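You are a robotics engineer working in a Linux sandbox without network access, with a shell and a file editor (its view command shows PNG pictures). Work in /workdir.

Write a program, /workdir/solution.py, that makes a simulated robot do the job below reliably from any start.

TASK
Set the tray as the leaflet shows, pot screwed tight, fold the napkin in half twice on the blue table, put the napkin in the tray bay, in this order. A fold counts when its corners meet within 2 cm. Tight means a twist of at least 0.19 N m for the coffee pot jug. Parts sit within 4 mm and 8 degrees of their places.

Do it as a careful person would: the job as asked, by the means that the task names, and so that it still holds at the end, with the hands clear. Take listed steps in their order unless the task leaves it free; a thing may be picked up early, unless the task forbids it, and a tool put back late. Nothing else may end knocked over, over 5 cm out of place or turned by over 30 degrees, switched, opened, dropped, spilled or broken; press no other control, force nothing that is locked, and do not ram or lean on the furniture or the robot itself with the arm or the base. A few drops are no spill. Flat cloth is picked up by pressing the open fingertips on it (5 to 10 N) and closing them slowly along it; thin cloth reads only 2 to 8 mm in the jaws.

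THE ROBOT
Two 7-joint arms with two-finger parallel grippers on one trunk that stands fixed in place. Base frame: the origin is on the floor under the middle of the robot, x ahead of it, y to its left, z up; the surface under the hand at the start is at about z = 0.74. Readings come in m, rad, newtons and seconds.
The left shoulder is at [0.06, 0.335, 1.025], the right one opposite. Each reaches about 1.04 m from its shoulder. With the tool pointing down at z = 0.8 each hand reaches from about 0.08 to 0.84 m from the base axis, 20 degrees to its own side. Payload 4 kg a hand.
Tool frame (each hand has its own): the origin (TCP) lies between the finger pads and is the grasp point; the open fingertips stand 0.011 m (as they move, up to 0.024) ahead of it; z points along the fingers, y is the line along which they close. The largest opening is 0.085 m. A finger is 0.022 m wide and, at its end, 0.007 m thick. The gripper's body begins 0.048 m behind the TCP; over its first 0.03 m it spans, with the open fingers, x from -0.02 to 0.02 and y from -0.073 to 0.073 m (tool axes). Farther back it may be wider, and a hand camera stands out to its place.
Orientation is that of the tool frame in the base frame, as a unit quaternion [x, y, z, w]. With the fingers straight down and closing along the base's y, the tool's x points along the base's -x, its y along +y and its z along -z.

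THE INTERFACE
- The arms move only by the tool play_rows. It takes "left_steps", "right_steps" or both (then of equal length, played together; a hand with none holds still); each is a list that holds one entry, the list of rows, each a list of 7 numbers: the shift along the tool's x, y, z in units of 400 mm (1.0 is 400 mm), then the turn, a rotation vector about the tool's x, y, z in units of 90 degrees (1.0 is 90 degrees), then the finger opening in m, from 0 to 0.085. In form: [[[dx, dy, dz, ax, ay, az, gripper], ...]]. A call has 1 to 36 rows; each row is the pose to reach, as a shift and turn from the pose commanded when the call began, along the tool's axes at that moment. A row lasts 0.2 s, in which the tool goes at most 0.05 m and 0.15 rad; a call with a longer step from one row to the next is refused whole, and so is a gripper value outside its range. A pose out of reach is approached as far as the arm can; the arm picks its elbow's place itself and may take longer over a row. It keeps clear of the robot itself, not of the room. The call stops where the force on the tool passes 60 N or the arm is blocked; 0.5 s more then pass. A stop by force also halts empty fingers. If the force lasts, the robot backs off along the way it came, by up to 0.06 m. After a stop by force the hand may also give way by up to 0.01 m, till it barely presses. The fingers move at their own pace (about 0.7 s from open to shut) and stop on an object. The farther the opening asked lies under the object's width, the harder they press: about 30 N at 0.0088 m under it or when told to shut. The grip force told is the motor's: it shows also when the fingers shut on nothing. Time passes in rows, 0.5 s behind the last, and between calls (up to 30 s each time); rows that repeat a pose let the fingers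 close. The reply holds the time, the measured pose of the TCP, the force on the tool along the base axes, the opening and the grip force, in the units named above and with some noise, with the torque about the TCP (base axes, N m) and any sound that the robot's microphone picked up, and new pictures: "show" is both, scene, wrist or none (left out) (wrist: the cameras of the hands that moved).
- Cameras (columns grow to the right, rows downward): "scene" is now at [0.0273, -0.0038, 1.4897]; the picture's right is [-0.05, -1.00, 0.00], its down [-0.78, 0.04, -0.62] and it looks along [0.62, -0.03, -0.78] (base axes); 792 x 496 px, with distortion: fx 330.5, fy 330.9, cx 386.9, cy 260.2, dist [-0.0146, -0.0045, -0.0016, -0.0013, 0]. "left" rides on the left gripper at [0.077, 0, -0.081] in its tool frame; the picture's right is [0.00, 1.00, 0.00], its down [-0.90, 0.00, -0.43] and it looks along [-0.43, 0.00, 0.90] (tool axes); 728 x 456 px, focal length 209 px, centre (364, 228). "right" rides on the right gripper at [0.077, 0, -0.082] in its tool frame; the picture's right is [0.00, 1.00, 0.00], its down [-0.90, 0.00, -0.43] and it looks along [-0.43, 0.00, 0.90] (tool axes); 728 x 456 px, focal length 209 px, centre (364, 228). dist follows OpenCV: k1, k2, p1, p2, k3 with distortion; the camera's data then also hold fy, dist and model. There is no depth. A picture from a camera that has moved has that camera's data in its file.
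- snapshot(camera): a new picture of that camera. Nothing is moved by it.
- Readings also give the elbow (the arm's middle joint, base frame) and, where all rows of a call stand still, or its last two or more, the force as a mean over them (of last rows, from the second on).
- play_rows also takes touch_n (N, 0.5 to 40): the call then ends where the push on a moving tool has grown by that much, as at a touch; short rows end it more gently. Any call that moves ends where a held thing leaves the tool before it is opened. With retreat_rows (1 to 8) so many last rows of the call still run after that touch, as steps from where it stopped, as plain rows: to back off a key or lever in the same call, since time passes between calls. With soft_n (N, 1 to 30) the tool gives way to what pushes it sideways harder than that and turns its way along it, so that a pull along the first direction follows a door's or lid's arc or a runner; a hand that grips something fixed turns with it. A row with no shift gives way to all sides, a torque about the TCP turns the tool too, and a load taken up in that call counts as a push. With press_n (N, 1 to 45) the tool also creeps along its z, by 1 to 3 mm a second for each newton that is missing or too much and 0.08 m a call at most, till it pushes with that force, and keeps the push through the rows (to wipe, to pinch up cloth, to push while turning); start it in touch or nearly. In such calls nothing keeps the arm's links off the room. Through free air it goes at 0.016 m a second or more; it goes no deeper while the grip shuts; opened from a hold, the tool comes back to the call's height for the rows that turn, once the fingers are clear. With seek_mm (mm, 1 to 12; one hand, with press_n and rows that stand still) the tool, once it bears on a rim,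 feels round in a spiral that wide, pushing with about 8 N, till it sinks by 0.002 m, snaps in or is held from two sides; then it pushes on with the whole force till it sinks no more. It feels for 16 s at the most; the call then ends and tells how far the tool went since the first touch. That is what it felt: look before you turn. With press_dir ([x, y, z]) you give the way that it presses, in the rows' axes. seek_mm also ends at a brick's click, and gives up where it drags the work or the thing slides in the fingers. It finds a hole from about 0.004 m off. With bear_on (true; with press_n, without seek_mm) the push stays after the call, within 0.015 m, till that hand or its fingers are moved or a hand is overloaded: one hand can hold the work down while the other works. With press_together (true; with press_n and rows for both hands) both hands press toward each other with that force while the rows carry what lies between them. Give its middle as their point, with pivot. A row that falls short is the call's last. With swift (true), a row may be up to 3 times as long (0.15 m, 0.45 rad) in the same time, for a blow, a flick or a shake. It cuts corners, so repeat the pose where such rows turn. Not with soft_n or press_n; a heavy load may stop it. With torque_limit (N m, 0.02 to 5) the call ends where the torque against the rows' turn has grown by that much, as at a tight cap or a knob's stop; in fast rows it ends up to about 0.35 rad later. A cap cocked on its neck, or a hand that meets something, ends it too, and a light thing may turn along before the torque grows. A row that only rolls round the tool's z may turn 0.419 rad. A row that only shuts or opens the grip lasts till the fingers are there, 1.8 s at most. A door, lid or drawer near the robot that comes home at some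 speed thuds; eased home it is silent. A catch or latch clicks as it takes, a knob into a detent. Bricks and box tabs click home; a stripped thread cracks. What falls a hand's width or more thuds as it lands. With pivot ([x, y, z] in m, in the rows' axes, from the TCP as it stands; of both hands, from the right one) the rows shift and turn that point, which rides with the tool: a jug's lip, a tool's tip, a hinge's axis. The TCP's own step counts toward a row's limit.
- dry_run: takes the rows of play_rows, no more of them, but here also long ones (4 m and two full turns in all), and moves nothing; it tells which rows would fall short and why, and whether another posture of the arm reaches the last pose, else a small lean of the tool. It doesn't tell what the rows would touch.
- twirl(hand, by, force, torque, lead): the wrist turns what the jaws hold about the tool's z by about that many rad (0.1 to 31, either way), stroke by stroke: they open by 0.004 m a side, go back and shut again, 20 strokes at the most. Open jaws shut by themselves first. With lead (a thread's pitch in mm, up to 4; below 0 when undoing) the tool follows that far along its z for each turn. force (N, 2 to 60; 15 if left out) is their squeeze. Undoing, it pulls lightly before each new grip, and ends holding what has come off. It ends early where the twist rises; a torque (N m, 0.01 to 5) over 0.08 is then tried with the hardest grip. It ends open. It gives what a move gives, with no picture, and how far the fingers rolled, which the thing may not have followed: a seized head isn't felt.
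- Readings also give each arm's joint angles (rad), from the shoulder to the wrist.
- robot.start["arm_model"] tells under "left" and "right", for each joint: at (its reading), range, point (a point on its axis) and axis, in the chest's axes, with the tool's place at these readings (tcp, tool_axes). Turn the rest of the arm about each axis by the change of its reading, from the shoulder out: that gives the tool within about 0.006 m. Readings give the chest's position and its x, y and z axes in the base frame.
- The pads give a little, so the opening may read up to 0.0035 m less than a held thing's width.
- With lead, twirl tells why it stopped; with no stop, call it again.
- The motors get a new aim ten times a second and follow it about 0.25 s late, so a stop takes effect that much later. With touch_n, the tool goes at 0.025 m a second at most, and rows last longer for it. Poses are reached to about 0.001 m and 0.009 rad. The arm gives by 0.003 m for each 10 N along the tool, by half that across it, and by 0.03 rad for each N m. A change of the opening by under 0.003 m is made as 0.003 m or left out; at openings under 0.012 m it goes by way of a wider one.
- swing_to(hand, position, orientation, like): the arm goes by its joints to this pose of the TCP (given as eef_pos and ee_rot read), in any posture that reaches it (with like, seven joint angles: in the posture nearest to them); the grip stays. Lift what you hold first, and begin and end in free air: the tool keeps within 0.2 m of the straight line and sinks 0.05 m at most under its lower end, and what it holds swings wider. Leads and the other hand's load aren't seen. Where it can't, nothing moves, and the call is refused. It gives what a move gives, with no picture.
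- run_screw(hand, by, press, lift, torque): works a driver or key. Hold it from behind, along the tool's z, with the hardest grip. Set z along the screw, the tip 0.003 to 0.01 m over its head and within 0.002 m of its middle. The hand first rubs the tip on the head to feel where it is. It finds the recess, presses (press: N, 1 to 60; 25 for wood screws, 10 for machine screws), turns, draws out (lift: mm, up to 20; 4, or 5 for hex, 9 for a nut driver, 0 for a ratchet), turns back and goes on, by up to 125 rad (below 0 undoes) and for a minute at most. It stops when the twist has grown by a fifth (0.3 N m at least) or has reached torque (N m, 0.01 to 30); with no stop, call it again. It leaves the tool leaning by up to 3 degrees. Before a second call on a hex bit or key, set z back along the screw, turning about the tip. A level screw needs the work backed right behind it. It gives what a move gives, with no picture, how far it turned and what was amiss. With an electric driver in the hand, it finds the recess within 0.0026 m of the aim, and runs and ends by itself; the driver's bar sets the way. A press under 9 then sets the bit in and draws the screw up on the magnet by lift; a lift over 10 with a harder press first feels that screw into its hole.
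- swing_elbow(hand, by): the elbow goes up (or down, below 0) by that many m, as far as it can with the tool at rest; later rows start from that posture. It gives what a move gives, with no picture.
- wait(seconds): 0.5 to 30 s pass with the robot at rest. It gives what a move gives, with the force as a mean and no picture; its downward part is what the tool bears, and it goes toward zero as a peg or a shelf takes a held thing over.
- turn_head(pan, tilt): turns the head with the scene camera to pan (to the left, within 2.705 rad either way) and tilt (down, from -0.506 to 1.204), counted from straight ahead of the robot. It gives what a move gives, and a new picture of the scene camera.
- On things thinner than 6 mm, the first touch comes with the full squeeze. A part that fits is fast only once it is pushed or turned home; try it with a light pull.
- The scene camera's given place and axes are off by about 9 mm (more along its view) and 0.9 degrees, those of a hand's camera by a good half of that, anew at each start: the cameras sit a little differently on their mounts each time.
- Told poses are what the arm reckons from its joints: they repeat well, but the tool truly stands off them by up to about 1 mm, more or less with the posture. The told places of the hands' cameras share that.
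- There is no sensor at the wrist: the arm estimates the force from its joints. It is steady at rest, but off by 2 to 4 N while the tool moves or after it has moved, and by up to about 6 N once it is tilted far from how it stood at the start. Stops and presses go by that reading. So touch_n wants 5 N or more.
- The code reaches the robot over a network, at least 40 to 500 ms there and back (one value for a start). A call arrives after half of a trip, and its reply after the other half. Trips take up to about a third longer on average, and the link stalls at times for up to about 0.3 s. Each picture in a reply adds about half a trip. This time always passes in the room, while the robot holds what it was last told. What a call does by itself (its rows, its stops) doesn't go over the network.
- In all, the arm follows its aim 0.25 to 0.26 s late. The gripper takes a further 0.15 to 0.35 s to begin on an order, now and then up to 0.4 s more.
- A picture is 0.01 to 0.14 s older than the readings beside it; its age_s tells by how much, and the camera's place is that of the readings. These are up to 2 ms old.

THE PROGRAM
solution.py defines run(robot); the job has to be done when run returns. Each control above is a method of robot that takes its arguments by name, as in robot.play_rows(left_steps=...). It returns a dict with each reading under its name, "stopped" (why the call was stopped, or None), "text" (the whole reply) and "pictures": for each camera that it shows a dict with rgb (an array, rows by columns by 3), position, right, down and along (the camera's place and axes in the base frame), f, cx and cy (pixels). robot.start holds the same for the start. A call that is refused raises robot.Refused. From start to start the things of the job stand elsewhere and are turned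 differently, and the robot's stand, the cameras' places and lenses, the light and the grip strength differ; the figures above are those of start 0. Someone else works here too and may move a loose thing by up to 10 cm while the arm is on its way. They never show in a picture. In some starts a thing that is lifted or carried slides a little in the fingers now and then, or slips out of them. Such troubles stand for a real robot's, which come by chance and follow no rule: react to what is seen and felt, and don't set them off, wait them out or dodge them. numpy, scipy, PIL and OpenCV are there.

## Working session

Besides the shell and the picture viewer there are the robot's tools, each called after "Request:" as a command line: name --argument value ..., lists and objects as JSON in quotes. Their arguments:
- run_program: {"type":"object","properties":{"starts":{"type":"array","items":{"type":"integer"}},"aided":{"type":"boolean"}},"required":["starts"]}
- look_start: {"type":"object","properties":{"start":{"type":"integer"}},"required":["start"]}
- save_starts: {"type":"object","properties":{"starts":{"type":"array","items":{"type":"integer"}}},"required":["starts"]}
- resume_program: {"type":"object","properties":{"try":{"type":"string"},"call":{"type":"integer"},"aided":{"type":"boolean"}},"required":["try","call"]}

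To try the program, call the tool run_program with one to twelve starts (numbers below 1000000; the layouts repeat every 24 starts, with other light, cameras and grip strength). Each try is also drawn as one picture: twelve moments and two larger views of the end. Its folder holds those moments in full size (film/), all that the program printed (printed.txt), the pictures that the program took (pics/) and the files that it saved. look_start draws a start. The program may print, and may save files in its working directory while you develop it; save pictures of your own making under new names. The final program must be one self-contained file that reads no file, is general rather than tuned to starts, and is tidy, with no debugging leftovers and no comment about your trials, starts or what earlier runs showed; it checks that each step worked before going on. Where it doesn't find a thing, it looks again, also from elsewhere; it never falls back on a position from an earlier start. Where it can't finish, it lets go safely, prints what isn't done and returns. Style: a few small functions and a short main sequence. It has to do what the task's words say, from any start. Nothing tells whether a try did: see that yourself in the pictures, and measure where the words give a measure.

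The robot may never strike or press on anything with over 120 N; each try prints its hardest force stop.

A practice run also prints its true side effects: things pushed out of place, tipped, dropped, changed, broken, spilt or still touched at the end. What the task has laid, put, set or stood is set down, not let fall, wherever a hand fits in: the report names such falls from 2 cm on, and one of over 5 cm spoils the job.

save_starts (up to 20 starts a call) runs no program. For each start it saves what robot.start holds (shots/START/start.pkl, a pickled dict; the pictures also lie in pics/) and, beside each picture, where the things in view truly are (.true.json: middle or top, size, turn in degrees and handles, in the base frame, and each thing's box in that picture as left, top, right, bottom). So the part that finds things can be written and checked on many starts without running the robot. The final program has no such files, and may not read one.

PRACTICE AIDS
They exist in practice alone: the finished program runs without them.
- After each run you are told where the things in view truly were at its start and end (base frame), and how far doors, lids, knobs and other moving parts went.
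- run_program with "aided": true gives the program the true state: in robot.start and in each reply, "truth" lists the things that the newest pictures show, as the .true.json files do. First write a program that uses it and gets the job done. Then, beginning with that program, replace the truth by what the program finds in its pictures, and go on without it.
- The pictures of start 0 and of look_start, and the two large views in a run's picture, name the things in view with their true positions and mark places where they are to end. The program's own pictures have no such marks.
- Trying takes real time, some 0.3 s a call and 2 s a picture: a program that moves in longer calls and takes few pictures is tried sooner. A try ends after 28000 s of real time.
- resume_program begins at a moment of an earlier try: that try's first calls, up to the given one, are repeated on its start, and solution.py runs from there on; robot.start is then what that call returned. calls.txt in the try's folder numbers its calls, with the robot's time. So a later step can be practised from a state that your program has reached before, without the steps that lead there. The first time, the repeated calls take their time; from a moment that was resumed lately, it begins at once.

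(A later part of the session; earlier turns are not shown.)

```bash
cd /workdir && cat src/d_view.py src/e_table.py
```

```text
# ---------------------------------------------------------------- pictures

def lattice(middle, reach, step):
    """Evenly spaced points that lie within `reach` of the middle along each axis."""
    counts = np.floor(np.divide(reach, step) + 1e-6)
    axes = np.meshgrid(*(np.arange(-count, count + 1) for count in counts), indexing="ij")
    return middle + np.stack(axes, -1) * step


def sample(image, pixels):
    """The image's values at pixels of any layout."""
    flat = np.float32(pixels).reshape(-1, 2)
    rows = np.resize(flat, (len(flat) // 1024 + 1, 1024, 2))
    values = cv2.remap(image, rows, None, cv2.INTER_LINEAR).reshape(-1, *image.shape[2:])
    return np.float32(values[:len(flat)].reshape(*pixels.shape[:-1], *image.shape[2:]))


def edges_of(rgb, grey):
    """Edges as complex numbers with twice their direction and a size near 1 along their crests."""
    logs = cv2.GaussianBlur(np.log(rgb + np.float32(25)), (0, 0), 0.9)
    shade, edges, strength = (1 - grey) * logs.mean(2), 0, 0
    for layer in cv2.split(logs):
        slope = cv2.Sobel(layer - shade, -1, 1, 0, scale=0.125) + 1j * cv2.Sobel(layer - shade, -1, 0, 1, scale=0.125)
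        edges, strength = edges + slope ** 2, strength + abs(slope) ** 2
    return edges / (cv2.dilate(strength, np.ones((5, 5))) + (0.006 * (1 + grey)) ** 2)


class View:
    """A picture from a hand's camera, doubled in size."""

    def __init__(self, arm):
        picture = arm.robot.snapshot(camera=arm.name)["pictures"][arm.name]
        self.arm, self.p, self.R, self.width = arm, arm.p, arm.R, arm.width
        self.lens = np.array([[picture["f"], 0, picture["cx"] - 0.5],
                              [0, picture["f"], picture["cy"] - 0.5], [0, 0, 0.5]]) + np.outer([0.25, 0.25, 0], UP)
        self.told_eye = np.array(picture["position"])
        self.told_axes = Rotation.from_matrix(np.column_stack([picture[k] for k in ("right", "down", "along")]))
        self.rgb = cv2.resize(picture["rgb"], None, fx=2, fy=2, interpolation=cv2.INTER_CUBIC)[:760]
        logs = np.log(self.rgb[:520:4, ::4].reshape(-1, 3) + 10.0)
        blueness = np.where(logs[:, 2] > 4.2, logs[:, 2] - logs[:, 0], -1)
        self.table, self.known_edges = np.median(logs[blueness >= np.quantile(blueness, 0.8)], 0), {}
        self.mask_fingers()

    def mask_fingers(self):
        self.clear = np.ones(self.rgb.shape[:2], np.uint8)
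        for box in hand_boxes(self.width)[:4]:
            for half in (1, -1):
                corners = np.reshape(np.meshgrid(*box), (3, -1)).T * [1, half, 1]
                cv2.fillConvexPoly(self.clear, cv2.convexHull(np.int32(self.pixels(self.p + corners @ self.R.T))), 0)
        self.clear = cv2.erode(self.clear, np.ones((9, 9)), borderValue=0)

    def camera(self):
        """The camera's place and its matrix from directions to pixels, set right by what is known of its mount."""
        twist = turn(self.R @ self.arm.twist)
        eye = self.p + twist @ (self.told_eye - self.p + self.R @ self.arm.shift)
        return eye, self.lens @ (twist @ self.told_axes.as_matrix()).T

    def pixels(self, points):
        eye, matrix = self.camera()
        seen = (points - eye) @ matrix.T
        return seen[..., :2] / np.maximum(seen[..., 2:], 0.003)

    def edges(self, grey):
        """The picture's edges, packed into two layers of bytes."""
        if grey not in self.known_edges:
            self.known_edges[grey] = np.uint8(128.5 + 127 * edges_of(self.rgb, grey)[..., None].view(np.float32))
        return self.known_edges[grey]

    def tints(self, points):
        """Brightness, redness and blueness at the points, as logs against the table's; NaN where hidden."""
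        pixels = self.pixels(points)
        tints = (np.log(sample(self.rgb, pixels) + 10) - self.table) @ [[1 / 3, 1, 0], [1 / 3, -1, -1], [1 / 3, 0, 1]]
        return np.where(sample(self.clear, pixels)[..., None] > 0, np.float32(tints), np.nan)

    def rays(self, pixels):
        return unit(np.c_[pixels, np.ones(len(pixels))] @ np.linalg.inv(self.camera()[1]).T)


def rate(views, strokes, grey=1.0):
    """How well sets of short strokes (set, stroke, end, xyz) lie on edges in the views, from 0 to 1."""
    total, seen = 0.0, 0.15 * strokes.shape[1]
    for view in views:
        pixels = view.pixels(strokes)
        way, clear = (pixels[:, :, 1] - pixels[:, :, 0]) @ [1, -1j], sample(view.clear, pixels[:, :, 0])
        edges = (sample(view.edges(grey), pixels[:, :, 0]) - 128) @ [1, 1j] / 127
        total -= (clear * (edges * way ** 2).real / (abs(way) ** 2 + 1e-12)).sum(1)
        seen += clear.sum(1)
    return total / seen


def climb(merit, guesses, spread):
    """The best-rated point near the best of the guesses, and its rating."""
    dice = np.random.default_rng(0)
    marks = np.concatenate([merit(guesses[first:first + 200]) for first in range(0, len(guesses), 200)])
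    for scale in 0.72 ** np.arange(7):
        best = np.argsort(-marks)[:10]
        tries = guesses[best].repeat(15, 0) + dice.normal(size=(15 * len(best), len(spread))) * spread * scale
        guesses, marks = np.r_[guesses[best], tries], np.r_[marks[best], merit(tries)]
    return guesses[marks.argmax()], marks.max()


def strokes_along(corners, count):
    """Short strokes along the lines from corner to corner."""
    starts, ends = np.array(corners[:-1])[:, None, None], np.array(corners[1:])[:, None, None]
    shares = (np.arange(count)[:, None, None] + [[0.5], [0.52]]) / count
    return np.concatenate(starts + shares * (ends - starts))


def fit_pads(views, reach):
    """Shifts the camera on its mount till the finger pads lie where the pictures show them."""
    view = copy.copy(views[0])
    view.clear = np.ones_like(view.clear)
    view.known_edges = {1: sum(np.float32(other.edges(1)) for other in views) / len(views)}
    pad = np.r_[strokes_along([(10.7, 44, -26), (10.7, 49.8, -26)], 8),
                strokes_along([(10.7, 49.8, -24), (10.7, 49.8, 8.3), (10.7, 43.1, 8.3), (-11.3, 43.1, 8.3),
                               (-11.3, 43.1, -24)], 12)] / 1000
    pads = view.p + np.r_[pad, pad * [1, -1, 1]] @ view.R.T
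    shift, _ = climb(lambda shifts: rate([view], pads - (shifts @ view.R.T)[:, None, None]),
                     lattice(0, [reach] * 3, [0.001, 0.001, 0.002]).reshape(-1, 3), [0.001] * 3)
    view.arm.shift = view.arm.shift + shift
    for view in views:
        view.mask_fingers()


def shared_spots(views):
    """For each pair of views, the pixels of spots on the table that both show."""
    sift, spots, pairs = cv2.SIFT_create(2000, contrastThreshold=0.008), [], []
    cells = lattice(level(np.mean([view.p for view in views], 0), TABLE) + 0.12 * X, (0.39, 0.45, 0), 0.0015)[:, :, 0]
    for view in views:
        pixels = view.pixels(cells)
        clear = cv2.erode(np.uint8(sample(view.clear, pixels)), np.ones((9, 9)))
        keys, looks = sift.detectAndCompute(np.uint8(sample(view.rgb, pixels).mean(2)), clear)
        places = cv2.KeyPoint_convert(keys) - 0.25
        found = view.pixels(cells[0, 0] + 0.0015 * places @ [Y, X])
        for other, other_places, other_found, other_looks in spots:
            near = np.uint8(distance.cdist(places, other_places) < 24)
            alike = [two[0] for two in cv2.BFMatcher().knnMatch(looks, other_looks, k=2, mask=near)
                     if len(two) == 2 and two[0].distance < 0.7 * two[1].distance]
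            pairs.append((view, found[[m.queryIdx for m in alike]], other, other_found[[m.trainIdx for m in alike]]))
        spots.append((view, places, found, looks))
    return pairs


def calibrate(views):
    """Finds how the camera sits on its mount: the pads tell its shift, rays that must cross tell its twist."""
    def misses(twist):
        arm.twist, errors = twist, []
        for view, pixels, other, other_pixels in pairs:
            base, ray = unit(other.camera()[0] - view.camera()[0]), other.rays(other_pixels)
            normal = np.cross(base, view.rays(pixels))
            errors.append((normal * ray).sum(1) / np.hypot(norm(normal), norm(np.cross(base, ray))))
        return np.concatenate(errors)

    arm = views[0].arm
    fit_pads(views, 0.02)
    pairs = shared_spots(views)
    for scale in (0.01, 0.003):
        arm.twist = least_squares(misses, arm.twist, loss="cauchy", f_scale=scale, x_scale=0.01).x
        fit_pads(views, 0.004)


# ---------------------------------------------------------------- finding parts

def circle_strokes(circles, count=32):
    angles = np.arange(count)[:, None] * 2 * np.pi / count + [0, 0.02]
    return np.concatenate([radius * toward(angles + i) + z * UP for i, (radius, z) in enumerate(circles)]) / 1000


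def circle_votes(views, radius, cells, grey):
    """For each of the level cells, how well a circle around it shows in the views."""
    edges, seen, cell = 0.0, 1.0, norm(cells[0, 1] - cells[0, 0])
    for view in views:
        pixels = view.pixels(cells)
        clear = sample(view.clear, pixels)
        edges, seen = edges + clear * edges_of(sample(view.rgb, pixels), grey), seen + clear
    spokes = lattice(0, [radius + 2 * cell] * 2, cell) @ [1j, 1]
    ring = np.exp(-((abs(spokes) - radius) / cell) ** 2 - 2j * np.angle(spokes))
    return signal.fftconvolve(edges / seen, ring / abs(ring).sum(), "same").real


def tint_at(views, points):
    """The usual tint of these points in the views that show them."""
    tints = np.median([view.tints(points) for view in views], 1)
    return np.nan_to_num(np.nanmedian(tints, 0))


def sightings(views, kind, middle, reach, stands):
    """The most likely places of such a part within reach of the middle, each with its rating."""
    (radius, height), strokes, found = kind.circles[0], circle_strokes(kind.circles), []
    for z in stands:
        cells = lattice(level(middle, z + height / 1000), (*reach, 0), 0.0015)[:, :, 0]
        votes = circle_votes(views, radius / 1000, cells, kind.grey)
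        votes[votes < ndimage.maximum_filter(votes, 15)] = 0
        for cell in cells.reshape(-1, 3)[np.argsort(-votes, None)[:10]]:
            feet = lattice(level(cell, z), (0.002, 0.002, 0), 0.001).reshape(-1, 3)
            marks = rate(views, feet[:, None, None] + strokes, kind.grey)
            foot = feet[marks.argmax()]
            off_tint = tint_at(views, foot + circle_strokes([kind.patch])[:, 0]) - kind.tint
            found.append((marks.max() - 0.6 * norm(off_tint * [0.3, 1, 1]) / (1 + abs(kind.tint[1])), foot))
    return found


def fit(views, strokes, origin, axes, reach, grey=1.0, doubt=0.0):
    """Shifts and turns strokes from the origin till they lie best on edges: their place, turn vector and rating.

    The strokes and the reach (three shifts, three turns) count in the given axes.
    """
    def merit(poses):
        points = origin + (poses[:, None, :3] + strokes.reshape(-1, 3) @ turn(-poses[:, 3:])) @ axes.T
        return rate(views, points.reshape(len(poses), -1, 2, 3), grey) - doubt * abs(poses) @ [2, 2, 1, 0.2, 0.2, 0.15]

    steps = np.repeat([0.001, 0.02], 3)
    pose, mark = climb(merit, lattice(0, reach, steps).reshape(-1, 6), 0.8 * np.minimum(steps, reach))
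    return origin + axes @ pose[:3], axes @ pose[3:], mark


def alike(tints, tint, within):
    return norm((tints - tint) * [0.25, 1, 1]) < within


def largest_patch(mask):
    labels = ndimage.label(mask)[0]
    return labels == 1 + np.argmax(np.bincount(labels.ravel(), minlength=2)[1:])


# ---------------------------------------------------------------- what stands on the table

def tray_strokes():
    rings = [circle_strokes([(inner, 5.7), (outer, 5.7)], 24) + [x / 1000, y / 1000, 0] for x, y, inner, outer in RINGS]
    rims = [strokes_along([(x, y, 14.5), (-x, y, 14.5), (-x, -y, 14.5), (x, -y, 14.5), (x, y, 14.5)], 14) / 1000
            for x, y in ((114.5, 194.5), (109.5, 188.5))]
    return np.concatenate(rings + rims)


def fit_handle(views, jug):
    """Sees where the jug's handle and spout point, favouring the bearing that they were thought to have."""
    sides = np.r_[strokes_along([(-35.5, 8.5, 70), (-46, 0, 70)], 6), strokes_along([(39, 5, 60), (60, 5, 60)], 8)]
    known, before = jug.handle is not None, jug.handle or 0.0
    axes = turn(jug.tilt) @ turn(before * UP)
    _, spin, mark = fit(views, np.r_[sides, sides * [1, -1, 1]] / 1000, jug.foot, axes, (0, 0, 0, 0, 0, np.pi),
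                        jug.kind.grey, doubt=1.5 * known)
    jug.handle = before + spin @ axes[:, 2]
    log('  handle', mark, np.degrees(wrap(before)), np.degrees(wrap(jug.handle)), [t['yaw'] for t in LAST['truth'] if 'jug' in t['name']])


def survey(left, right, offset):
    """Pictures of the whole table, the left and the right hand's by turns."""
    views = []
    for places in SURVEY:
        poses = {arm: [(place[:3] + offset, facing(*place[3:]), OPEN)] for arm, place in zip((left, right), places)}
        if views:
            move(poses)
        else:
            for arm, [(p, R, _)] in poses.items():
                arm.swing(p, R, POSTURE)
        views += [View(left), View(right)]
    return views


def look_around(arm, spot, posts, wide):
    """Pictures of a spot from three places above it."""
    heading, views = bearing(spot - arm.shoulder), []
    for aside in (-wide, wide, 0):
        aim = level(spot, TABLE) + aside * toward(heading + np.pi / 2)
        poses = [(aim - R @ [0.03, 0, 0.1 + wide], R) for R in (facing(heading, 0.1 * k) for k in range(7))]
        poses += [(poses[-1][0] - 0.02 * k * toward(heading), poses[-1][1]) for k in range(15)]
        travel(arm, *next((pose for pose in poses if arm.reaches(*pose)), poses[0]), OPEN, posts)
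        views.append(View(arm))
    return views


class Table:
    """What is known of the things on the table."""

    def __init__(self, left, right):
        views = survey(left, right, 0)
        calibrate(views[::2])
        calibrate(views[1::2])
        if not self.take_stock(views):
            if not self.take_stock(views + survey(left, right, np.array([0.04, -0.04, -0.03]))):
                raise Failed("the tray or one of its parts is not to be seen")

    def take_stock(self, views):
        """Finds the tray, the parts, the table's front edge and what is in the way. True if all are there."""
        cells = lattice(np.array([0.7, -0.05, TABLE]), (0.4, 0.75, 0), 0.003)[:, :, 0]
        tints = [view.tints(cells) for view in views]
        usual, bare = np.nanmedian(tints[1::2], 0), np.any([alike(seen, 0, 0.15) for seen in tints], 0)
        if not (self.find_tray(views[1::2], cells[largest_patch(alike(usual, TRAY_TINT, 0.2))])
                and self.find_parts(views[1::2])):
            return False
        self.edge = np.median(cells[largest_patch(bare).argmax(0), 0, 0][abs(cells[0, :, 1] - 0.1) < 0.35]) - 0.003
        self.napkin = napkin_corners(views[::2], np.array([0.65, 0.28, 0]))
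        behind = (cells[..., 0] > self.tray[0] + 0.135) & (abs(cells[..., 1] - self.tray[1]) < 0.25)
        tall = ndimage.binary_opening(~bare & behind, np.ones((25, 25)))
        self.fixed = [(x, y, 0.01, 1.0) for x, y, _ in cells[::7, ::7][tall[::7, ::7]]]
        funnel, gasket = self.parts[1:3]
        stand = funnel.foot if funnel.foot[2] > 0.75 else max(
            sightings(views[1::2], STAND, gasket.foot, (0.09, 0.09), STAND.stands),
            key=lambda seen: seen[0] - 10 * abs(norm((seen[1] - gasket.foot)[:2]) - 0.07))[1]
        self.stand = level(stand, TABLE)
        self.fixed += [(*stand[:2], STAND.radius, TABLE + STAND.height), (*gasket.foot[:2], 0.015, gasket.foot[2])]
        return True

    def find_tray(self, views, wood):
        if len(wood) < 3000:
            return False
        middle, sides, angle = cv2.minAreaRect(np.float32(wood[:, :2]))
        heading = np.radians(angle) + (np.pi / 2 if sides[0] > sides[1] else 0)
        marks = []
        for self.heading in (heading, heading + np.pi):
            self.tray = level(middle, TRAY_FLOOR)
            marks.append((self.fit_tray(views, 0.012, 0.02), self.heading, self.tray))
        mark, self.heading, self.tray = max(marks, key=lambda seen: seen[0])
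        return mark > 0.2

    def fit_tray(self, views, reach, swivel):
        place, spin, mark = fit(views, tray_strokes(), self.tray, turn(self.heading * UP), (reach, reach, 0, 0, 0, swivel))
        if mark > 0.15:
            self.tray, self.heading = place, self.heading + spin[2]
        return mark

    def find_parts(self, views):
        seen = [(mark, foot, kind) for kind in KINDS
                for mark, foot in sightings(views, kind, np.array([0.68, -0.2, 0]), (0.32, 0.58), kind.stands)]
        wanted, parts = KINDS + KINDS[-1:], []
        for mark, foot, kind in sorted(seen, key=lambda sighting: -sighting[0]):
            if mark > 0.13 and kind in wanted and all(norm((foot - part.foot)[:2]) > 0.04 for part in parts):
                wanted.remove(kind)
                parts.append(Part(kind, foot))
                self.fit_part(views, parts[-1], 0.002, 0)
        self.parts = sorted(parts, key=lambda part: (KINDS.index(part.kind), -part.foot[1]))
        return not wanted

    def fit_part(self, views, part, reach, rise):
        """Sets the part's place right by the views. False if they do not show it near there."""
        kind, strokes = part.kind, circle_strokes(part.kind.circles) @ turn(-part.tilt)
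        foot, _, mark = fit(views, strokes, part.foot, np.eye(3), (reach, reach, rise, 0, 0, 0), kind.grey, doubt=1)
        log('  fit', kind.name, mark)
        if mark < 0.2:
            return False
        part.foot = foot
        if kind.name == "jug" and norm(part.tilt) < 0.6:
            fit_handle(views, part)
        return True

    def find(self, arm, part, reach=0.008, rise=0):
        """Looks at the part from where the hand is, or else around. Returns how far off it was thought to be."""
        before = part.foot
        if not self.fit_part([View(arm)], part, reach, rise):
            self.search(arm, part, part.foot)
        return norm(part.foot - before)

    def search(self, arm, part, spot):
        """Looks for the part around a spot."""
        others, views = [other.foot for other in self.parts if other is not part] + [self.stand], []
        for wide in (0.1, 0.2):
            views += look_around(arm, spot, self.posts(), wide)
            stands = [*part.kind.stands, TRAY_FLOOR, part.foot[2]]
            seen = [(mark, foot) for mark, foot in sightings(views, part.kind, spot, (wide + 0.04,) * 2, stands)
                    if norm(np.subtract(others, foot) * [1, 1, 3]).min() > 0.012]
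            mark, foot = max(seen, key=lambda sighting: sighting[0])
            log('  search', part.kind.name, mark, foot)
            if mark > 0.1:
                part.foot, part.tilt, part.handle = foot, np.zeros(3), None
                if self.fit_part(views, part, 0.003, 0.005):
                    return
        raise Failed(f"the {part.kind.name} is not to be seen")

    def find_held(self, arm, part):
        """Sees how the part lies in the fingers, and where the tray is. False if it is not there."""
        kind, views, axes = part.kind, [View(arm)], turn(bearing(arm.R[:, 0]) * UP)
        top, tipped = kind.height * UP, turn(part.tilt)
        strokes = (circle_strokes(kind.circles) - top) @ tipped.T @ axes
        upright, _, _ = fit(views, strokes, part.foot + tipped @ top - 0.006 * UP, axes, (0.008, 0.002, 0.013, 0, 0, 0),
                            kind.grey, doubt=0.5)
        place, spin, mark = fit(views, strokes, upright, axes, (0.0009, 0.0009, 0.0009, 0.2, 0.3, 0), kind.grey, doubt=1)
        if norm(spin) > 0.045:
            upright, tipped = place, turn(spin) @ tipped
        part.foot, part.tilt = upright - tipped @ top, tilt_of(tipped @ UP)
        log('  held', kind.name, mark, spin, 'tray', self.fit_tray(views, 0.004, 0.002))
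        return mark > 0.2

    def bay(self):
        return self.on_tray(0, -0.082)

    def ring(self, number):
        return self.on_tray(*RINGS[number, :2] / 1000)

    def on_tray(self, x, y):
        return self.tray + turn(self.heading * UP) @ [x, y, 0]

    def posts(self, but=None):
        """All that a hand must keep clear of, as upright posts (x, y, radius, top); but for one part and its stack."""
        walls = strokes_along([(112, 27), (112, 192), (-112, 192), (-112, 27), (112, 27), (112, -192), (-112, -192),
                               (-112, 27)], 8)[:, 0] / 1000
        posts = self.fixed + [(*self.on_tray(x, y)[:2], 0.012, 0.76) for x, y in walls]
        for part in self.parts:
            if but is None or norm((part.foot - but.foot)[:2]) > 0.01:
                top = part.foot[2] + part.kind.height
                posts.append((*part.foot[:2], part.kind.radius, top))
                if part.handle is not None:
                    posts += [(*(part.foot + r * toward(part.handle))[:2], 0.009, top) for r in (-0.038, 0.045, 0.058)]
        return np.array(posts)
```

```bash
cd /workdir && cat src/f_tray.py src/g_napkin.py src/h_main.py src/x_log.py src/y_full.py
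```

```text
# ---------------------------------------------------------------- setting the tray

def pick_up(arm, table, part, goal):
    """Grips the part where it is seen just before. Returns the tool's axes for setting it down at the goal."""
    kind, opening = part.kind, min(OPEN, part.kind.width + 0.02)
    for _ in range(6):
        if arm.joints[5] < 0.1:
            arm.unwind()
        lean, heading, put_heading = plan_grips(arm, part, goal, table.posts(part))
        p, R = grip_pose(kind, part.foot, heading, lean, part.tilt)
        travel(arm, p + 0.05 * UP, R, opening, table.posts())
        if norm(arm.p - p - 0.05 * UP) > 0.02:
            arm.unwind()
        elif table.find(arm, part) < 0.012 and norm(arm.p - p - 0.05 * UP) < 0.02:
            p, R = grip_pose(kind, part.foot, heading, lean, part.tilt)
            arm.go(p + 0.02 * UP, R, step=0.015)
            if arm.go(p, R, step=0.006, touch_n=8):
                arm.go(grip=kind.width - kind.squeeze)
                log('grip', kind.name, 'lean', lean, 'h', heading, put_heading, 'w', arm.width - kind.width, arm.holds)
                if arm.holds and abs(arm.width - kind.width + 0.001) < 0.005:
                    arm.load = part
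                    part.foot = part.foot - arm.R[:, 1] * (arm.R[:, 1] @ (part.foot - arm.p))
                    return facing(put_heading, lean)
            release(arm, opening)
    raise Failed(f"the {kind.name} could not be gripped")


def release(arm, opening):
    arm.load = None
    move({arm: [(arm.p, arm.R, opening), (arm.p + 0.05 * UP, arm.R, opening)]}, step=0.02)


def pose_for(arm, foot, R):
    """The tool's pose, near the axes R, at which its load stands upright with its foot at this place."""
    R = turn(-tilt_of(R @ arm.R.T @ turn(arm.load.tilt) @ UP)) @ R
    return foot + R @ arm.R.T @ (arm.p - arm.load.foot), R


def put_down(arm, table, part, seat, R):
    """Carries the held part over its seat, sees how it lies in the fingers and lowers it till it rests."""
    for attempt in range(6):
        arrived = travel(arm, *pose_for(arm, seat() + 0.018 * UP, R), arm.grip, table.posts(part))
        if not arm.holds:
            return
        if not (arrived and table.find_held(arm, part) and norm(part.tilt) < 0.03) and attempt < 5:
            continue
        p, R = pose_for(arm, seat(), arm.R)
        arm.go(level(p, arm.p[2]), R)
        if arm.go(p + 0.009 * UP, R, step=0.005, touch_n=8):
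            arm.go(p - 0.005 * UP, R, step=0.0025, touch_n=6)
        log('down', part.kind.name, 'high', arm.p[2] - p[2], 'F', arm.force, arm.holds)
        if not arm.holds or arm.p[2] - p[2] < (0.007 if part.kind.name == "funnel" else 0.003) or attempt >= 2:
            return


def set_part(arm, table, part, seat):
    """Brings a part to its seat, a function that gives the place of its foot, and checks that it sits there.

    A part that has fallen over is first stood up in the empty bay.
    """
    kind = part.kind
    for _ in range(7):
        goal = seat if norm(part.tilt) < 0.6 else table.bay
        put_down(arm, table, part, goal, pick_up(arm, table, part, goal()))
        slipped = not arm.holds
        release(arm, min(OPEN, kind.width + 0.012))
        if slipped:
            table.search(arm, part, part.foot)
        else:
            part.foot, part.tilt = goal(), np.zeros(3)
            table.find(arm, part, 0.005, 0.008)
        log('off', kind.name, part.foot - seat())
        if norm((part.foot - seat()) * [1, 1, 0.6]) < 0.0035 and norm(part.tilt) < 0.1:
            part.foot = level((part.foot + seat()) / 2, seat()[2])
            return
    raise Failed(f"the {kind.name} is not in its place")


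def stroke_range(arm, jug):
    """The least lean at which the hand can sweep about a right angle around the jug, and the ends of that sweep."""
    ahead = bearing(jug.foot - arm.shoulder)
    for lean in np.arange(0, 0.75, 0.05):
        sweep = 0.0
        while sweep < 1.2 and all(arm.reaches(p + 0.025 * UP, R) for p, R in (
                grip_pose(jug.kind, jug.foot, ahead + side * (sweep + 0.05), lean) for side in (1, -1))):
            sweep += 0.05
        if sweep > 0.85:
            return lean, ahead - sweep, ahead + sweep
    raise Failed("the pot is out of reach")


def stroke(arm, jug, angle, sink=0.0, press=0):
    """Grips the jug between its handle and spout and turns it by as much of the angle as one sweep gives.

    It sinks by `sink` for each radian, or is gripped deep and pressed down with `press` newtons.
    Returns the angle made and the twist that was felt at its end.
    """
    def at(heading, rise, grip):
        return (*grip_pose(jug.kind, jug.foot + rise * UP, heading, lean), grip)

    lean, least, most = stroke_range(arm, jug)
    start, stop = (least, most) if angle > 0 else (most, least)
    heading = next(h for h in np.linspace(start, stop, 50) if clear_of_handle(h, jug.handle))
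    angle = np.sign(angle) * min(abs(angle), abs(stop - heading))
    back = [at(h, 0.025, OPEN) for h in np.linspace(bearing(arm.R[:, 0]), heading, 12)]
    move({arm: back + [at(heading, -0.022 if press else 0, OPEN)]}, step=0.03)
    arm.go(grip=0.0 if press else jug.kind.width - jug.kind.squeeze)
    options = dict(press_n=press, press_dir=(-UP @ arm.R).tolist()) if press else {}
    if press:
        arm.go(**options)
    rise, twist = arm.p[2] - at(heading, 0, 0)[0][2], arm.torque[2]
    steps = np.linspace(0, angle, 2 + int(abs(angle) / (0.06 if press else 0.125)))[1:]
    move({arm: [at(heading + step, rise + sink * step, arm.grip) for step in steps]}, **options)
    angle, twist = wrap(bearing(arm.R[:, 0]) - heading), arm.torque[2] - twist
    log('stroke', lean, heading, angle, 'w', arm.width, 'F', arm.force, 'T', arm.torque, twist, 'rise', rise)
    jug.handle, jug.foot = jug.handle + angle, jug.foot + sink * angle * UP
    move({arm: [(arm.p, arm.R, OPEN), at(heading + angle, 0.025, OPEN)]}, step=0.03)
    return angle, twist


def spin_jug(arm, jug, angle, sink=0.0):
    for _ in range(16):
        if abs(angle) > 0.03:
            angle -= stroke(arm, jug, angle, sink)[0]


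def screw_jug(arm, table, jug, boiler):
    """Runs the jug down its thread, then tightens it while pressing the pot down, so that the boiler holds."""
    spin_jug(arm, jug, -12.2, sink=0.0005)
    firm_strokes = 0
    for _ in range(6):
        table.fit_part([View(arm)], jug, 0.003, 0.003)
        jug.foot = level((jug.foot + table.ring(0)) / 2, boiler.foot[2] + 0.057)
        firm_strokes += stroke(arm, jug, -0.8, press=18)[1] > 0.28
        if firm_strokes == 2:
            return
    raise Failed("the jug is not tight")


def point_handle(arm, table, jug, direction, within):
    """Turns the whole pot till its handle points that way."""
    lean, least, most = stroke_range(arm, jug)
    if norm((arm.p - jug.foot)[:2]) > 0.03:
        travel(arm, *grip_pose(jug.kind, jug.foot + 0.03 * UP, (least + most) / 2, lean), OPEN, table.posts())
    for _ in range(4):
        fit_handle([View(arm)], jug)
        if abs(wrap(direction - jug.handle)) < within:
            return
        spin_jug(arm, jug, wrap(direction - jug.handle))
    raise Failed("the pot's handle does not point as the leaflet shows")


def set_pot(arm, table):
    boiler, funnel, gasket, jug, lid = table.parts[:5]
    set_part(arm, table, boiler, lambda: table.ring(0))
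    set_part(arm, table, funnel, lambda: boiler.foot + 0.016 * UP)
    set_part(arm, table, gasket, lambda: boiler.foot + 0.0635 * UP)
    set_part(arm, table, jug, lambda: boiler.foot + 0.062 * UP)
    screw_jug(arm, table, jug, boiler)
    point_handle(arm, table, jug, table.heading, 0.4)
    set_part(arm, table, lid, lambda: jug.foot + 0.064 * UP)


def set_china(arm, table):
    """Sets the sugar bowl and the cups; only then may the pot's handle point over the bowl."""
    jug, _, bowl, lid, cup, other_cup = table.parts[3:]
    set_part(arm, table, bowl, lambda: table.ring(1))
    set_part(arm, table, lid, lambda: bowl.foot + 0.029 * UP)
    set_part(arm, table, cup, lambda: table.ring(2))
    set_part(arm, table, other_cup, lambda: table.ring(3))
    point_handle(arm, table, jug, table.heading - np.pi / 2, 0.07)


# ---------------------------------------------------------------- the napkin


def napkin_corners(views, middle, height=0.002):
    """The far left, near left, near right and far right corners of the napkin's outline."""
    cells = lattice(level(middle, TABLE + height), (0.36, 0.36, 0), 0.0015)[:, :, 0]
    yellow = np.any([(tints @ [0.3, -1, -1] > 0.25) & (tints[..., 2] < -0.5)
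                     for tints in (view.tints(cells) for view in views)], 0)
    cloth = cells[largest_patch(ndimage.binary_closing(ndimage.binary_opening(yellow), np.ones((13, 13))))]
    if len(cloth) < 3000:
        raise Failed("the napkin is not to be seen")
    heading = wrap(np.radians(cv2.minAreaRect(np.float32(cloth[:, :2]))[2]), np.pi / 2)
    ways = toward(heading + np.pi / 4 + np.arange(4) * np.pi / 2)
    return (cloth[(cloth @ ways.T).argmax(0)] + 0.0035 * ways) * [1, 1, 0]


def by_tips(tips, axes, grips):
    """The tool's poses that put its fingertips at these places, with the same or as many axes and openings."""
    tips = np.reshape(tips, (-1, 3))
    axes, grips = np.broadcast_to(axes, (len(tips), 3, 3)), np.broadcast_to(grips, len(tips))
    return [(tip - R[:, 2] * tip_reach(grip), R, grip) for tip, R, grip in zip(tips, axes, grips)]


def line(start, end, count):
    return np.linspace(start, end, count + 1)[1:]


def slide_napkin(arm, table, corners, goal):
    """Presses the open fingertips on the flat napkin and draws it to the goal, square to the table."""
    middle, yaw = corners.mean(0), bearing(corners[0] + corners[3] - corners[1] - corners[2])
    lead = 0.11 * unit(goal - middle)
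    R = facing(wrap(bearing(lead) + 0.8, np.pi) - 0.8, 0)
    travel(arm, *by_tips(middle + lead + 0.79 * UP, R, OPEN)[0], table.posts())
    arm.go(arm.p - (arm.tip[2] - 0.745) * UP, step=0.02)
    move({arm: [(arm.p, arm.R, OPEN)] * 3}, press_n=5)
    shares = line(0, 1, 30)
    spins = turn(-yaw * np.outer(shares, UP))
    tips = middle + np.outer(shares, goal - middle) + spins @ (arm.tip - middle)
    move({arm: by_tips(tips, spins @ arm.R, OPEN)}, press_n=5)
    arm.go(arm.p + 0.05 * UP)


def pinch(spots):
    """Pinches up flat cloth with both hands at once. True if both hold it."""
    for rises in ([0.035], [0.022, 0.012, 0.003, 0.001, 0]):
        move({arm: by_tips(spot + np.outer(np.add(rises, 0.742 + 0.011 * abs(R[2, 0])), UP), R, 0.042)
              for arm, (spot, R) in spots.items()})
    widths = [0.042] * 3 + [*line(0.042, 0.012, 9)] + [0.0] * 2
    move({arm: [(arm.p, arm.R, width) for width in widths] for arm in spots}, press_n=7)
    log('pinch', np.array([arm.width for arm in spots]))
    return all(0.001 < arm.width < 0.007 for arm in spots)


def hoist(arms, shift, spin, count):
    """Lifts held cloth, straight up at first."""
    shares = line(0, 1, count)[:, None]
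    move({arm: by_tips(arm.tip + shift * shares ** [2, 2, 1], turn(spin * shares) @ arm.R, 0) for arm in arms})


def lay(arms, way, hang, floor, last):
    """Lays down cloth that hangs so far from the hands, drawing it out along the way, to the height `last`."""
    first = arms[0].tip[2] - floor
    curve = np.r_[line([0, first], [0.01, hang + 0.008], 2), line([0.01, hang + 0.008], [0.055, hang - 0.016], 5),
                  line([0.055, hang - 0.016], [sweep_of(hang, last), last], 12)]
    move({arm: by_tips(level(arm.tip, floor) + curve @ [way, UP], arm.R, 0) for arm in arms})


def sweep_of(hang, last):
    return 0.055 + 1.12 * (hang - 0.016 - last)


def let_go(arms, opening=0.024):
    """Opens the fingers a little and draws them off the cloth."""
    poses = {}
    for arm in arms:
        back = arm.tip - 0.035 * arm.R[:, 2]
        tips = [*[arm.tip] * 4, *line(arm.tip, back, 3), back + 0.06 * UP - 0.03 * X]
        poses[arm] = by_tips(tips, arm.R, [0.012, 0.018] + [opening] * 6)
    move(poses)


def scoop(arm, edge, y, heading, side, layers):
    """Grips all the layers of cloth that hang over the table's edge at this y, with one finger under them."""
    way = toward(heading)
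    R = frame(side * np.cross(UP, way), 0.6 * way)
    across = R[:, 1] * np.sign(R[2, 1])
    under = np.array([edge - 0.002 - 0.011 * abs(way[1]), y, TABLE])
    out, low, high, half = under - 0.045 * way, -0.03 * UP, 0.005 * UP, across * OPEN / 2
    move({arm: by_tips(out + 0.02 * UP + half, R, OPEN)})
    for further in (0.002, 0.007, 0.012):
        bite = under + high + (0.002 * layers + further) * way
        tips = np.r_[line(arm.tip - half, out + low, 3), line(out + low, under + low, 3),
                     line(under + low, under + high, 5), line(under + high, bite, 3)]
        move({arm: by_tips(tips + half, R, OPEN)})
        widths = np.r_[np.linspace(0.075, 0.012, 8), 0, 0]
        move({arm: by_tips(bite + np.outer([OPEN, *widths[:-1]], across / 2), R, widths)})
        log('scooped', np.array([arm.width]))
        if arm.width > 0.0007 * layers:
            return
        widths = line(0.003, OPEN, 8)
        move({arm: by_tips(bite + np.outer(widths, across / 2), R, widths) + by_tips(under + high + half, R, OPEN)})
    raise Failed("the napkin's corners could not be gripped")


def pat(arm, spot, R):
    """Presses the folded napkin flat near its corners, lightly and with closed fingertips."""
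    move({arm: by_tips([spot + 0.06 * UP, spot + 0.02 * UP], R, 0)})
    move({arm: by_tips(spot + 0.003 * UP, R, 0)}, step=0.006)
    arm.go(press_n=4)
    log('pat', arm.tip - spot, arm.force)
    arm.go(arm.p + 0.04 * UP, step=0.01)


def check_size(corners, depth, width, what):
    sides = norm(corners - np.roll(corners, -1, 0))
    if abs(sides - [depth, width] * 2).max() > 0.035:
        raise Failed(what)


def flip(ends):
    """Turns the held end of the strip over, each hand rolling half a turn on its way to its end (tip, axes)."""
    rows, poses = np.arange(1, 37)[:, None], {}
    marks = [0, 3, 12, 25, 28, 34, 36]
    roll, gone = np.interp(rows, [0, 25], [0, np.pi]), np.interp(rows, marks, [0, 0.07, 0.24, 0.45, 0.62, 0.96, 1])
    rise = np.interp(rows, marks, [0, 0.04, 0.075, 0.095, 0.095, 0.02, 0])
    for arm, (tip, R) in ends.items():
        axis = arm.R[:, 2] * np.sign(arm.R[0, 2])
        rest = turn_between(turn(np.pi * axis) @ arm.R, R)
        tips = arm.tip + (tip - arm.tip) * gone + rise * UP - arm.side * 0.008 * np.sin(roll) * X
        poses[arm] = by_tips(tips, turn(rest * gone) @ turn(roll * axis) @ arm.R, 0)
    return move(poses, swivel=0.149)


def edge_pinches(left, right, corners):
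    """Where and how the hands pinch the middles of the napkin's left and right edges."""
    a, b = corners[:2].mean(0), corners[2:].mean(0)
    along = unit(a - b)
    near = 0.0025 * np.cross(UP, along)
    return {left: (a - 0.016 * along + near, frame(-along, 0 * X)),
            right: (b + 0.016 * along + near, frame(along, 0.2 * along))}


def take_napkin(left, right, table, goal):
    """Pinches the flat napkin at both ends of its middle line, first drawing it nearer if need be."""
    corners = table.napkin
    for arm, place in ((left, [0.5, 0.4, 1.02]), (right, [0.48, -0.08, 1.02])):
        travel(arm, np.array(place), facing(-0.8 * arm.side, 0.1), OPEN, table.posts())
        arm.swing(arm.p, facing(-1.5 * arm.side, 0.1), POSTURE[:6] + [0.8])
    for _ in range(6):
        corners = napkin_corners([View(left), View(right)], corners.mean(0)); check('flat', corners)
        spots = edge_pinches(left, right, corners)
        hovers = {arm: by_tips(spot + 0.87 * UP, R, 0.042) for arm, (spot, R) in spots.items()}
        if not all(arm.reaches(p - drop * UP, R) and clearance(p - drop * UP + hand_points(0.042) @ R.T, table.posts()) > 0.008
                   for arm, [(p, R, _)] in hovers.items() for drop in (0, 0.11)):
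            slide_napkin(left, table, corners, goal)
            left.go(level(goal, 1.0) + 0.15 * Y, frame(-Y, 0 * X))
            continue
        for arm, [pose] in hovers.items():
            travel(arm, *pose, table.posts())
        corners = napkin_corners([View(left), View(right)], corners.mean(0)); check('hover', corners)
        if pinch(edge_pinches(left, right, corners)):
            return
        let_go([left, right], 0.042)
    raise Failed("the napkin could not be pinched up")


def fold_first(left, right, spine):
    """Lifts the napkin by its middle line and lays it down doubled, with the fold's middle at `spine`."""
    arms, span = (left, right), left.tip - right.tip
    hoist(arms, 0.1 * UP - 0.03 * X, 0 * X, 5)
    square = turn(0.15 * Y) @ turn((np.pi / 2 - bearing(span)) * UP)
    start = spine - sweep_of(0.129, 0.008) * X + 0.912 * UP
    move({arm: by_tips(start + arm.side * norm(span) / 2 * Y, square @ arm.R, 0) for arm in arms}, step=0.025)
    lay(arms, X, 0.129, TABLE, 0.008)
    let_go([right])
    move({left: by_tips(left.tip, frame(-Y, -0.5 * X), 0)}, swivel=0.08)


def fold_second(left, right, table, spine):
    """Turns the strip's left end over onto its right end: the left hand has the fold, the right takes the corners."""
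    right.go(level(spine, 1.0) - 0.11 * X - 0.05 * Y, frame(Y, 0.1 * Y))
    _, held, lying, _ = corners = napkin_corners([View(right)], spine, 0.001); check('strip', corners)
    check_size(corners, 0.15, 0.303, "the napkin's first fold has gone awry")
    right.swing(level(spine, 0.87) - 0.16 * X, frame(toward(0.25 - np.pi / 2), 0.6 * toward(0.25)),
                [0.7, 1.1, -0.9, 1.5, 1.7, 1.1, 2.7])
    scoop(right, table.edge, held[1] - 0.014, 0.25, -1, 2)
    across = unit(held - lying)
    ahead, heading = np.cross(across, UP), 2 * bearing(across) - np.pi - 0.25

    def mirrored(tip, further, beyond, height):
        return level(tip - (2 * (tip - (held + lying) / 2) @ across + beyond) * across + further * ahead, height)

    flip({left: (mirrored(left.tip, 0.001, 0.006, 0.756), frame(across, -0.25 * ahead)),
          right: (mirrored(right.tip, 0.006, 0.001, 0.754), frame(toward(heading + np.pi / 2), 0.6 * toward(heading)))})
    log('flipped', np.array([left.width, right.width]))
    aside = [*[right.tip] * 4, *line(right.tip, right.tip - 0.035 * across + 0.003 * UP, 5)]
    move({left: by_tips([left.tip] * 9, left.R, [0.012, 0.018] + [0.024] * 7), right: by_tips(aside, right.R, 0.012)})
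    let_go([left, right])
    left.go(np.array([0.55, 0.4, 0.95]))
    lookout = level(lying, 0.9) + 0.07 * X, frame(Y, 0.1 * X)
    pat(right, np.array([table.edge + 0.018, lying[1] + 0.025, TABLE]), frame(Y, 0 * X))
    right.go(*lookout)
    corners = napkin_corners([View(right)], lying, 0.002); check('square', corners)
    check_size(corners, 0.145, 0.145, "the napkin's second fold has gone awry")
    return corners


def put_in_bay(arm, table):
    """Takes the folded napkin by its four corners and lays it in the tray's bay."""
    corners = table.napkin
    heading = bearing(corners[0] - corners[2])
    way, bay = toward(heading), level(table.bay())
    arm.swing(corners[2] - 0.02 * way + 0.86 * UP, frame(np.cross(UP, way), 0.6 * way), [0.1, 1.25, -1.2, 2.3, 2.2, 1.2, -0.3])
    scoop(arm, table.edge, corners[2, 1] + 0.018, heading, 1, 4)
    hoist([arm], 0.27 * UP + 0.12 * way, 0.18 * np.cross(UP, way), 14)
    way = toward(table.heading + np.pi / 4)
    R, start = frame(np.cross(UP, way), 0.42 * way), bay + (sweep_of(0.19, 0.014) - 0.073) * way + 0.97 * UP
    move({arm: by_tips([table.edge + 0.04, bay[1], 1.0], R, 0)}, step=0.03)
    move({arm: by_tips(start, R, 0)}, step=0.02)
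    lay([arm], -way, 0.19, TRAY_FLOOR, 0.014)
    let_go([arm], 0.03)
    pat(arm, table.bay() - 0.07 * way, facing(0, 0.1))
    arm.go(bay - 0.07 * X + 0.95 * UP, facing(0, 0.2), OPEN)
    corners = napkin_corners([View(arm)], bay, 0.014); check('bay', corners, bay)
    check_size(corners, 0.145, 0.145, "the napkin has come unfolded")
    if abs((corners - bay) @ turn(table.heading * UP)).max() > 0.108:
        raise Failed("the napkin lies partly outside the bay")


def fold_napkin(left, right, table):
    """Folds the napkin twice, so that its corners end just over the table's front edge."""
    spine = np.array([table.edge + 0.114, max(table.tray[1] + 0.36, 0.16), 0])
    take_napkin(left, right, table, spine + 0.06 * X + 0.01 * Y)
    fold_first(left, right, spine)
    table.napkin = fold_second(left, right, table, spine)


# ---------------------------------------------------------------- the job

def give_up(arm):
    """Sets down what the hand holds, lets go and draws back."""
    if arm.holds and arm.width > 0.001:
        arm.go(level(arm.p, min(arm.p[2], TABLE + 0.025)), touch_n=6)
    release(arm, OPEN)


def run(robot):
    left, right = Arm(robot, "left"), Arm(robot, "right")
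    to_do = ["set the tray", "fold the napkin twice", "put the napkin in the bay"]
    try:
        table = Table(left, right)
        set_pot(right, table)
        set_china(right, table)
        to_do.pop(0)
        fold_napkin(left, right, table)
        to_do.pop(0)
        put_in_bay(right, table)
    except (Failed, robot.Refused) as trouble:
        give_up(left)
        give_up(right)
        print(f"Stopped: {trouble}. Not done: {', '.join(to_do)}.")
import json
TRUE = dict(zip([k.name for k in KINDS], ['coffee pot boiler', 'coffee funnel', 'filter gasket', 'coffee pot jug', 'coffee pot lid', 'blue sugar bowl', 'sugar bowl lid', 'demitasse']))
REC, LAST = [], {'truth': []}
def fmt(x):
    if isinstance(x, np.ndarray): return '[' + ' '.join(f'{v:.4g}' for v in (np.round(x * 1e3, 1) if abs(x).max() < 0.03 else np.round(x, 3)).ravel()) + ']'
    return f'{round(x, 4):.4g}' if isinstance(x, float) else str(x)
def log(*a): open('log.txt', 'a').write(f"{LAST['r']['time']:.0f} " + ' '.join(map(fmt, a)) + '\n')
_move, _read, _view = move, Arm.read, View.__init__
def move(paths, **kw):
    ok = _move(paths, **kw)
    if not ok and ('touch_n' not in kw or not LAST['r']['stopped']): log('NOT OK', *[x for a, p in paths.items() for x in (a.name, a.p - p[-1][0], np.round(LAST['r'][a.name + '_joint angles'], 2))], LAST['r']['stopped'])
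    return ok
def read(s, r): LAST['r'] = r; return _read(s, r)
class Spy:
    def __init__(s, robot): s.robot = robot
    def __getattr__(s, n): return getattr(s.robot, n)
    def snapshot(s, camera):
        r = LAST['snap'] = s.robot.snapshot(camera=camera); LAST['truth'] = r.get('truth', []); return r
def view(s, arm):
    _view(s, arm); import sys
    REC.append(dict(tag=sys._getframe(1).f_code.co_name, t=LAST['r']['time'], cam=arm.name, position=list(map(float, s.told_eye)), p=arm.p.tolist(), R=arm.R.tolist(), w=arm.width, truth=LAST['truth'], cal=[arm.shift.tolist(), arm.twist.tolist()]))
    json.dump(REC, open('rec.json', 'w'))
Arm.read, View.__init__ = read, view
def tfoot(t):
    p = level(t['centre'], t['centre'][2] - t['size'][2] / 2)
    return p - 0.010 * toward(np.radians(t['yaw'])) if 'jug' in t['name'] else p
def compare(name):
    f = getattr(Table, name)
    def g(s, arm, part, *a):
        r = f(s, arm, part, *a); c = [t for t in LAST['truth'] if t['name'] == TRUE[part.kind.name]]
        if c:
            t = min(c, key=lambda t: norm(tfoot(t) - part.foot)); h = part.kind.height / 2 * UP
            tr = [u for u in LAST['truth'] if u['name'] == 'coffee tray']
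            log('    ERR', name, part.kind.name, part.foot + turn(part.tilt) @ h - h - tfoot(t), 'tilt', round(np.degrees(norm(part.tilt))), t['tilt'], 'true-tray', np.round((tfoot(t) - level(tr[0]['centre'], TRAY_FLOOR)) * 1e3, 1) if tr else '', 'tray', s.tray - level(tr[0]['centre'], TRAY_FLOOR) if tr else '',
                *(['handle', round(np.degrees(wrap(part.handle))), t['yaw']] if part.handle is not None else []))
        return r
    setattr(Table, name, g)
for _n in ('find', 'find_held', 'search'): compare(_n)
def mm(x): return '[' + ' '.join(str(int(round(v * 1e3))) for v in np.ravel(x)) + ']'
def check(tag, K, ref=None):
    t = [t for t in LAST['truth'] if t['name'] == 'napkin']
    sides = mm(norm(K - np.roll(K, -1, 0)))
    if not t: return log(tag, 'sides', sides)
    C = np.array(t[0]['own_corners']); S = int(1e3 * max(norm(a - b) for a in C for b in C)); xe = LAST['edge']
    if tag in ('flat', 'hover'): log(tag, 'c', mm(K.mean(0)[:2]), 'sides', sides, 'err', mm([(k - C[norm(C - k).argmin()])[:2] for k in K]), 'top', t[0]['top_z'])
    if tag == 'strip':
        C = C[np.argsort(C[:, 1])]; a, b = C[:2][np.argsort(C[:2, 2])], C[2:][np.argsort(C[2:, 2])]
        s = f"strip top-low R{mm(a[1] - a[0])} L{mm(b[1] - b[0])} over{mm(xe - C[:, 0])} z{mm(C[:, 2] - TABLE)} seen-mean R{mm((K[2] - a.mean(0))[:2])} L{mm((K[1] - b.mean(0))[:2])} sides{sides}"; log(s); LAST['g'] = f"g{mm(a[1] - a[0])}{mm(b[1] - b[0])}"; LAST['C'] = C
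        LAST['order'] = [int(norm(np.array(t[0]['own_corners']) - c).argmin()) for c in (*a, *b[::-1])]
    if tag in ('square', 'bay', 'pushed'):
        C = C[LAST['order']]; D = C - C.mean(0)
        log(f"{tag} S={S} x{mm(D[:, 0])} y{mm(D[:, 1])} z{mm(C[:, 2] - TABLE)} over{mm(xe - C[:, 0].mean())} seen-mean{mm((K[2] - C.mean(0))[:2])} sides{sides} top {t[0]['top_z']}", mm((K - ref)[:, :2]) if ref is not None else '')
        print(tag, S, LAST['g'] if tag == 'square' else '', end=' | ')
def dice(robot): return np.random.default_rng(int(robot.start['pictures']['scene']['f'] * 1000))
_run, _take = run, Table.take_stock
def take(s, views):
    r = _take(s, views); LAST['edge'] = getattr(s, 'edge', 0); log('stock', r, LAST['edge'] - s.tray[0] + 0.265); return r
Table.take_stock = take
def run(robot): _run(Spy(robot))
```

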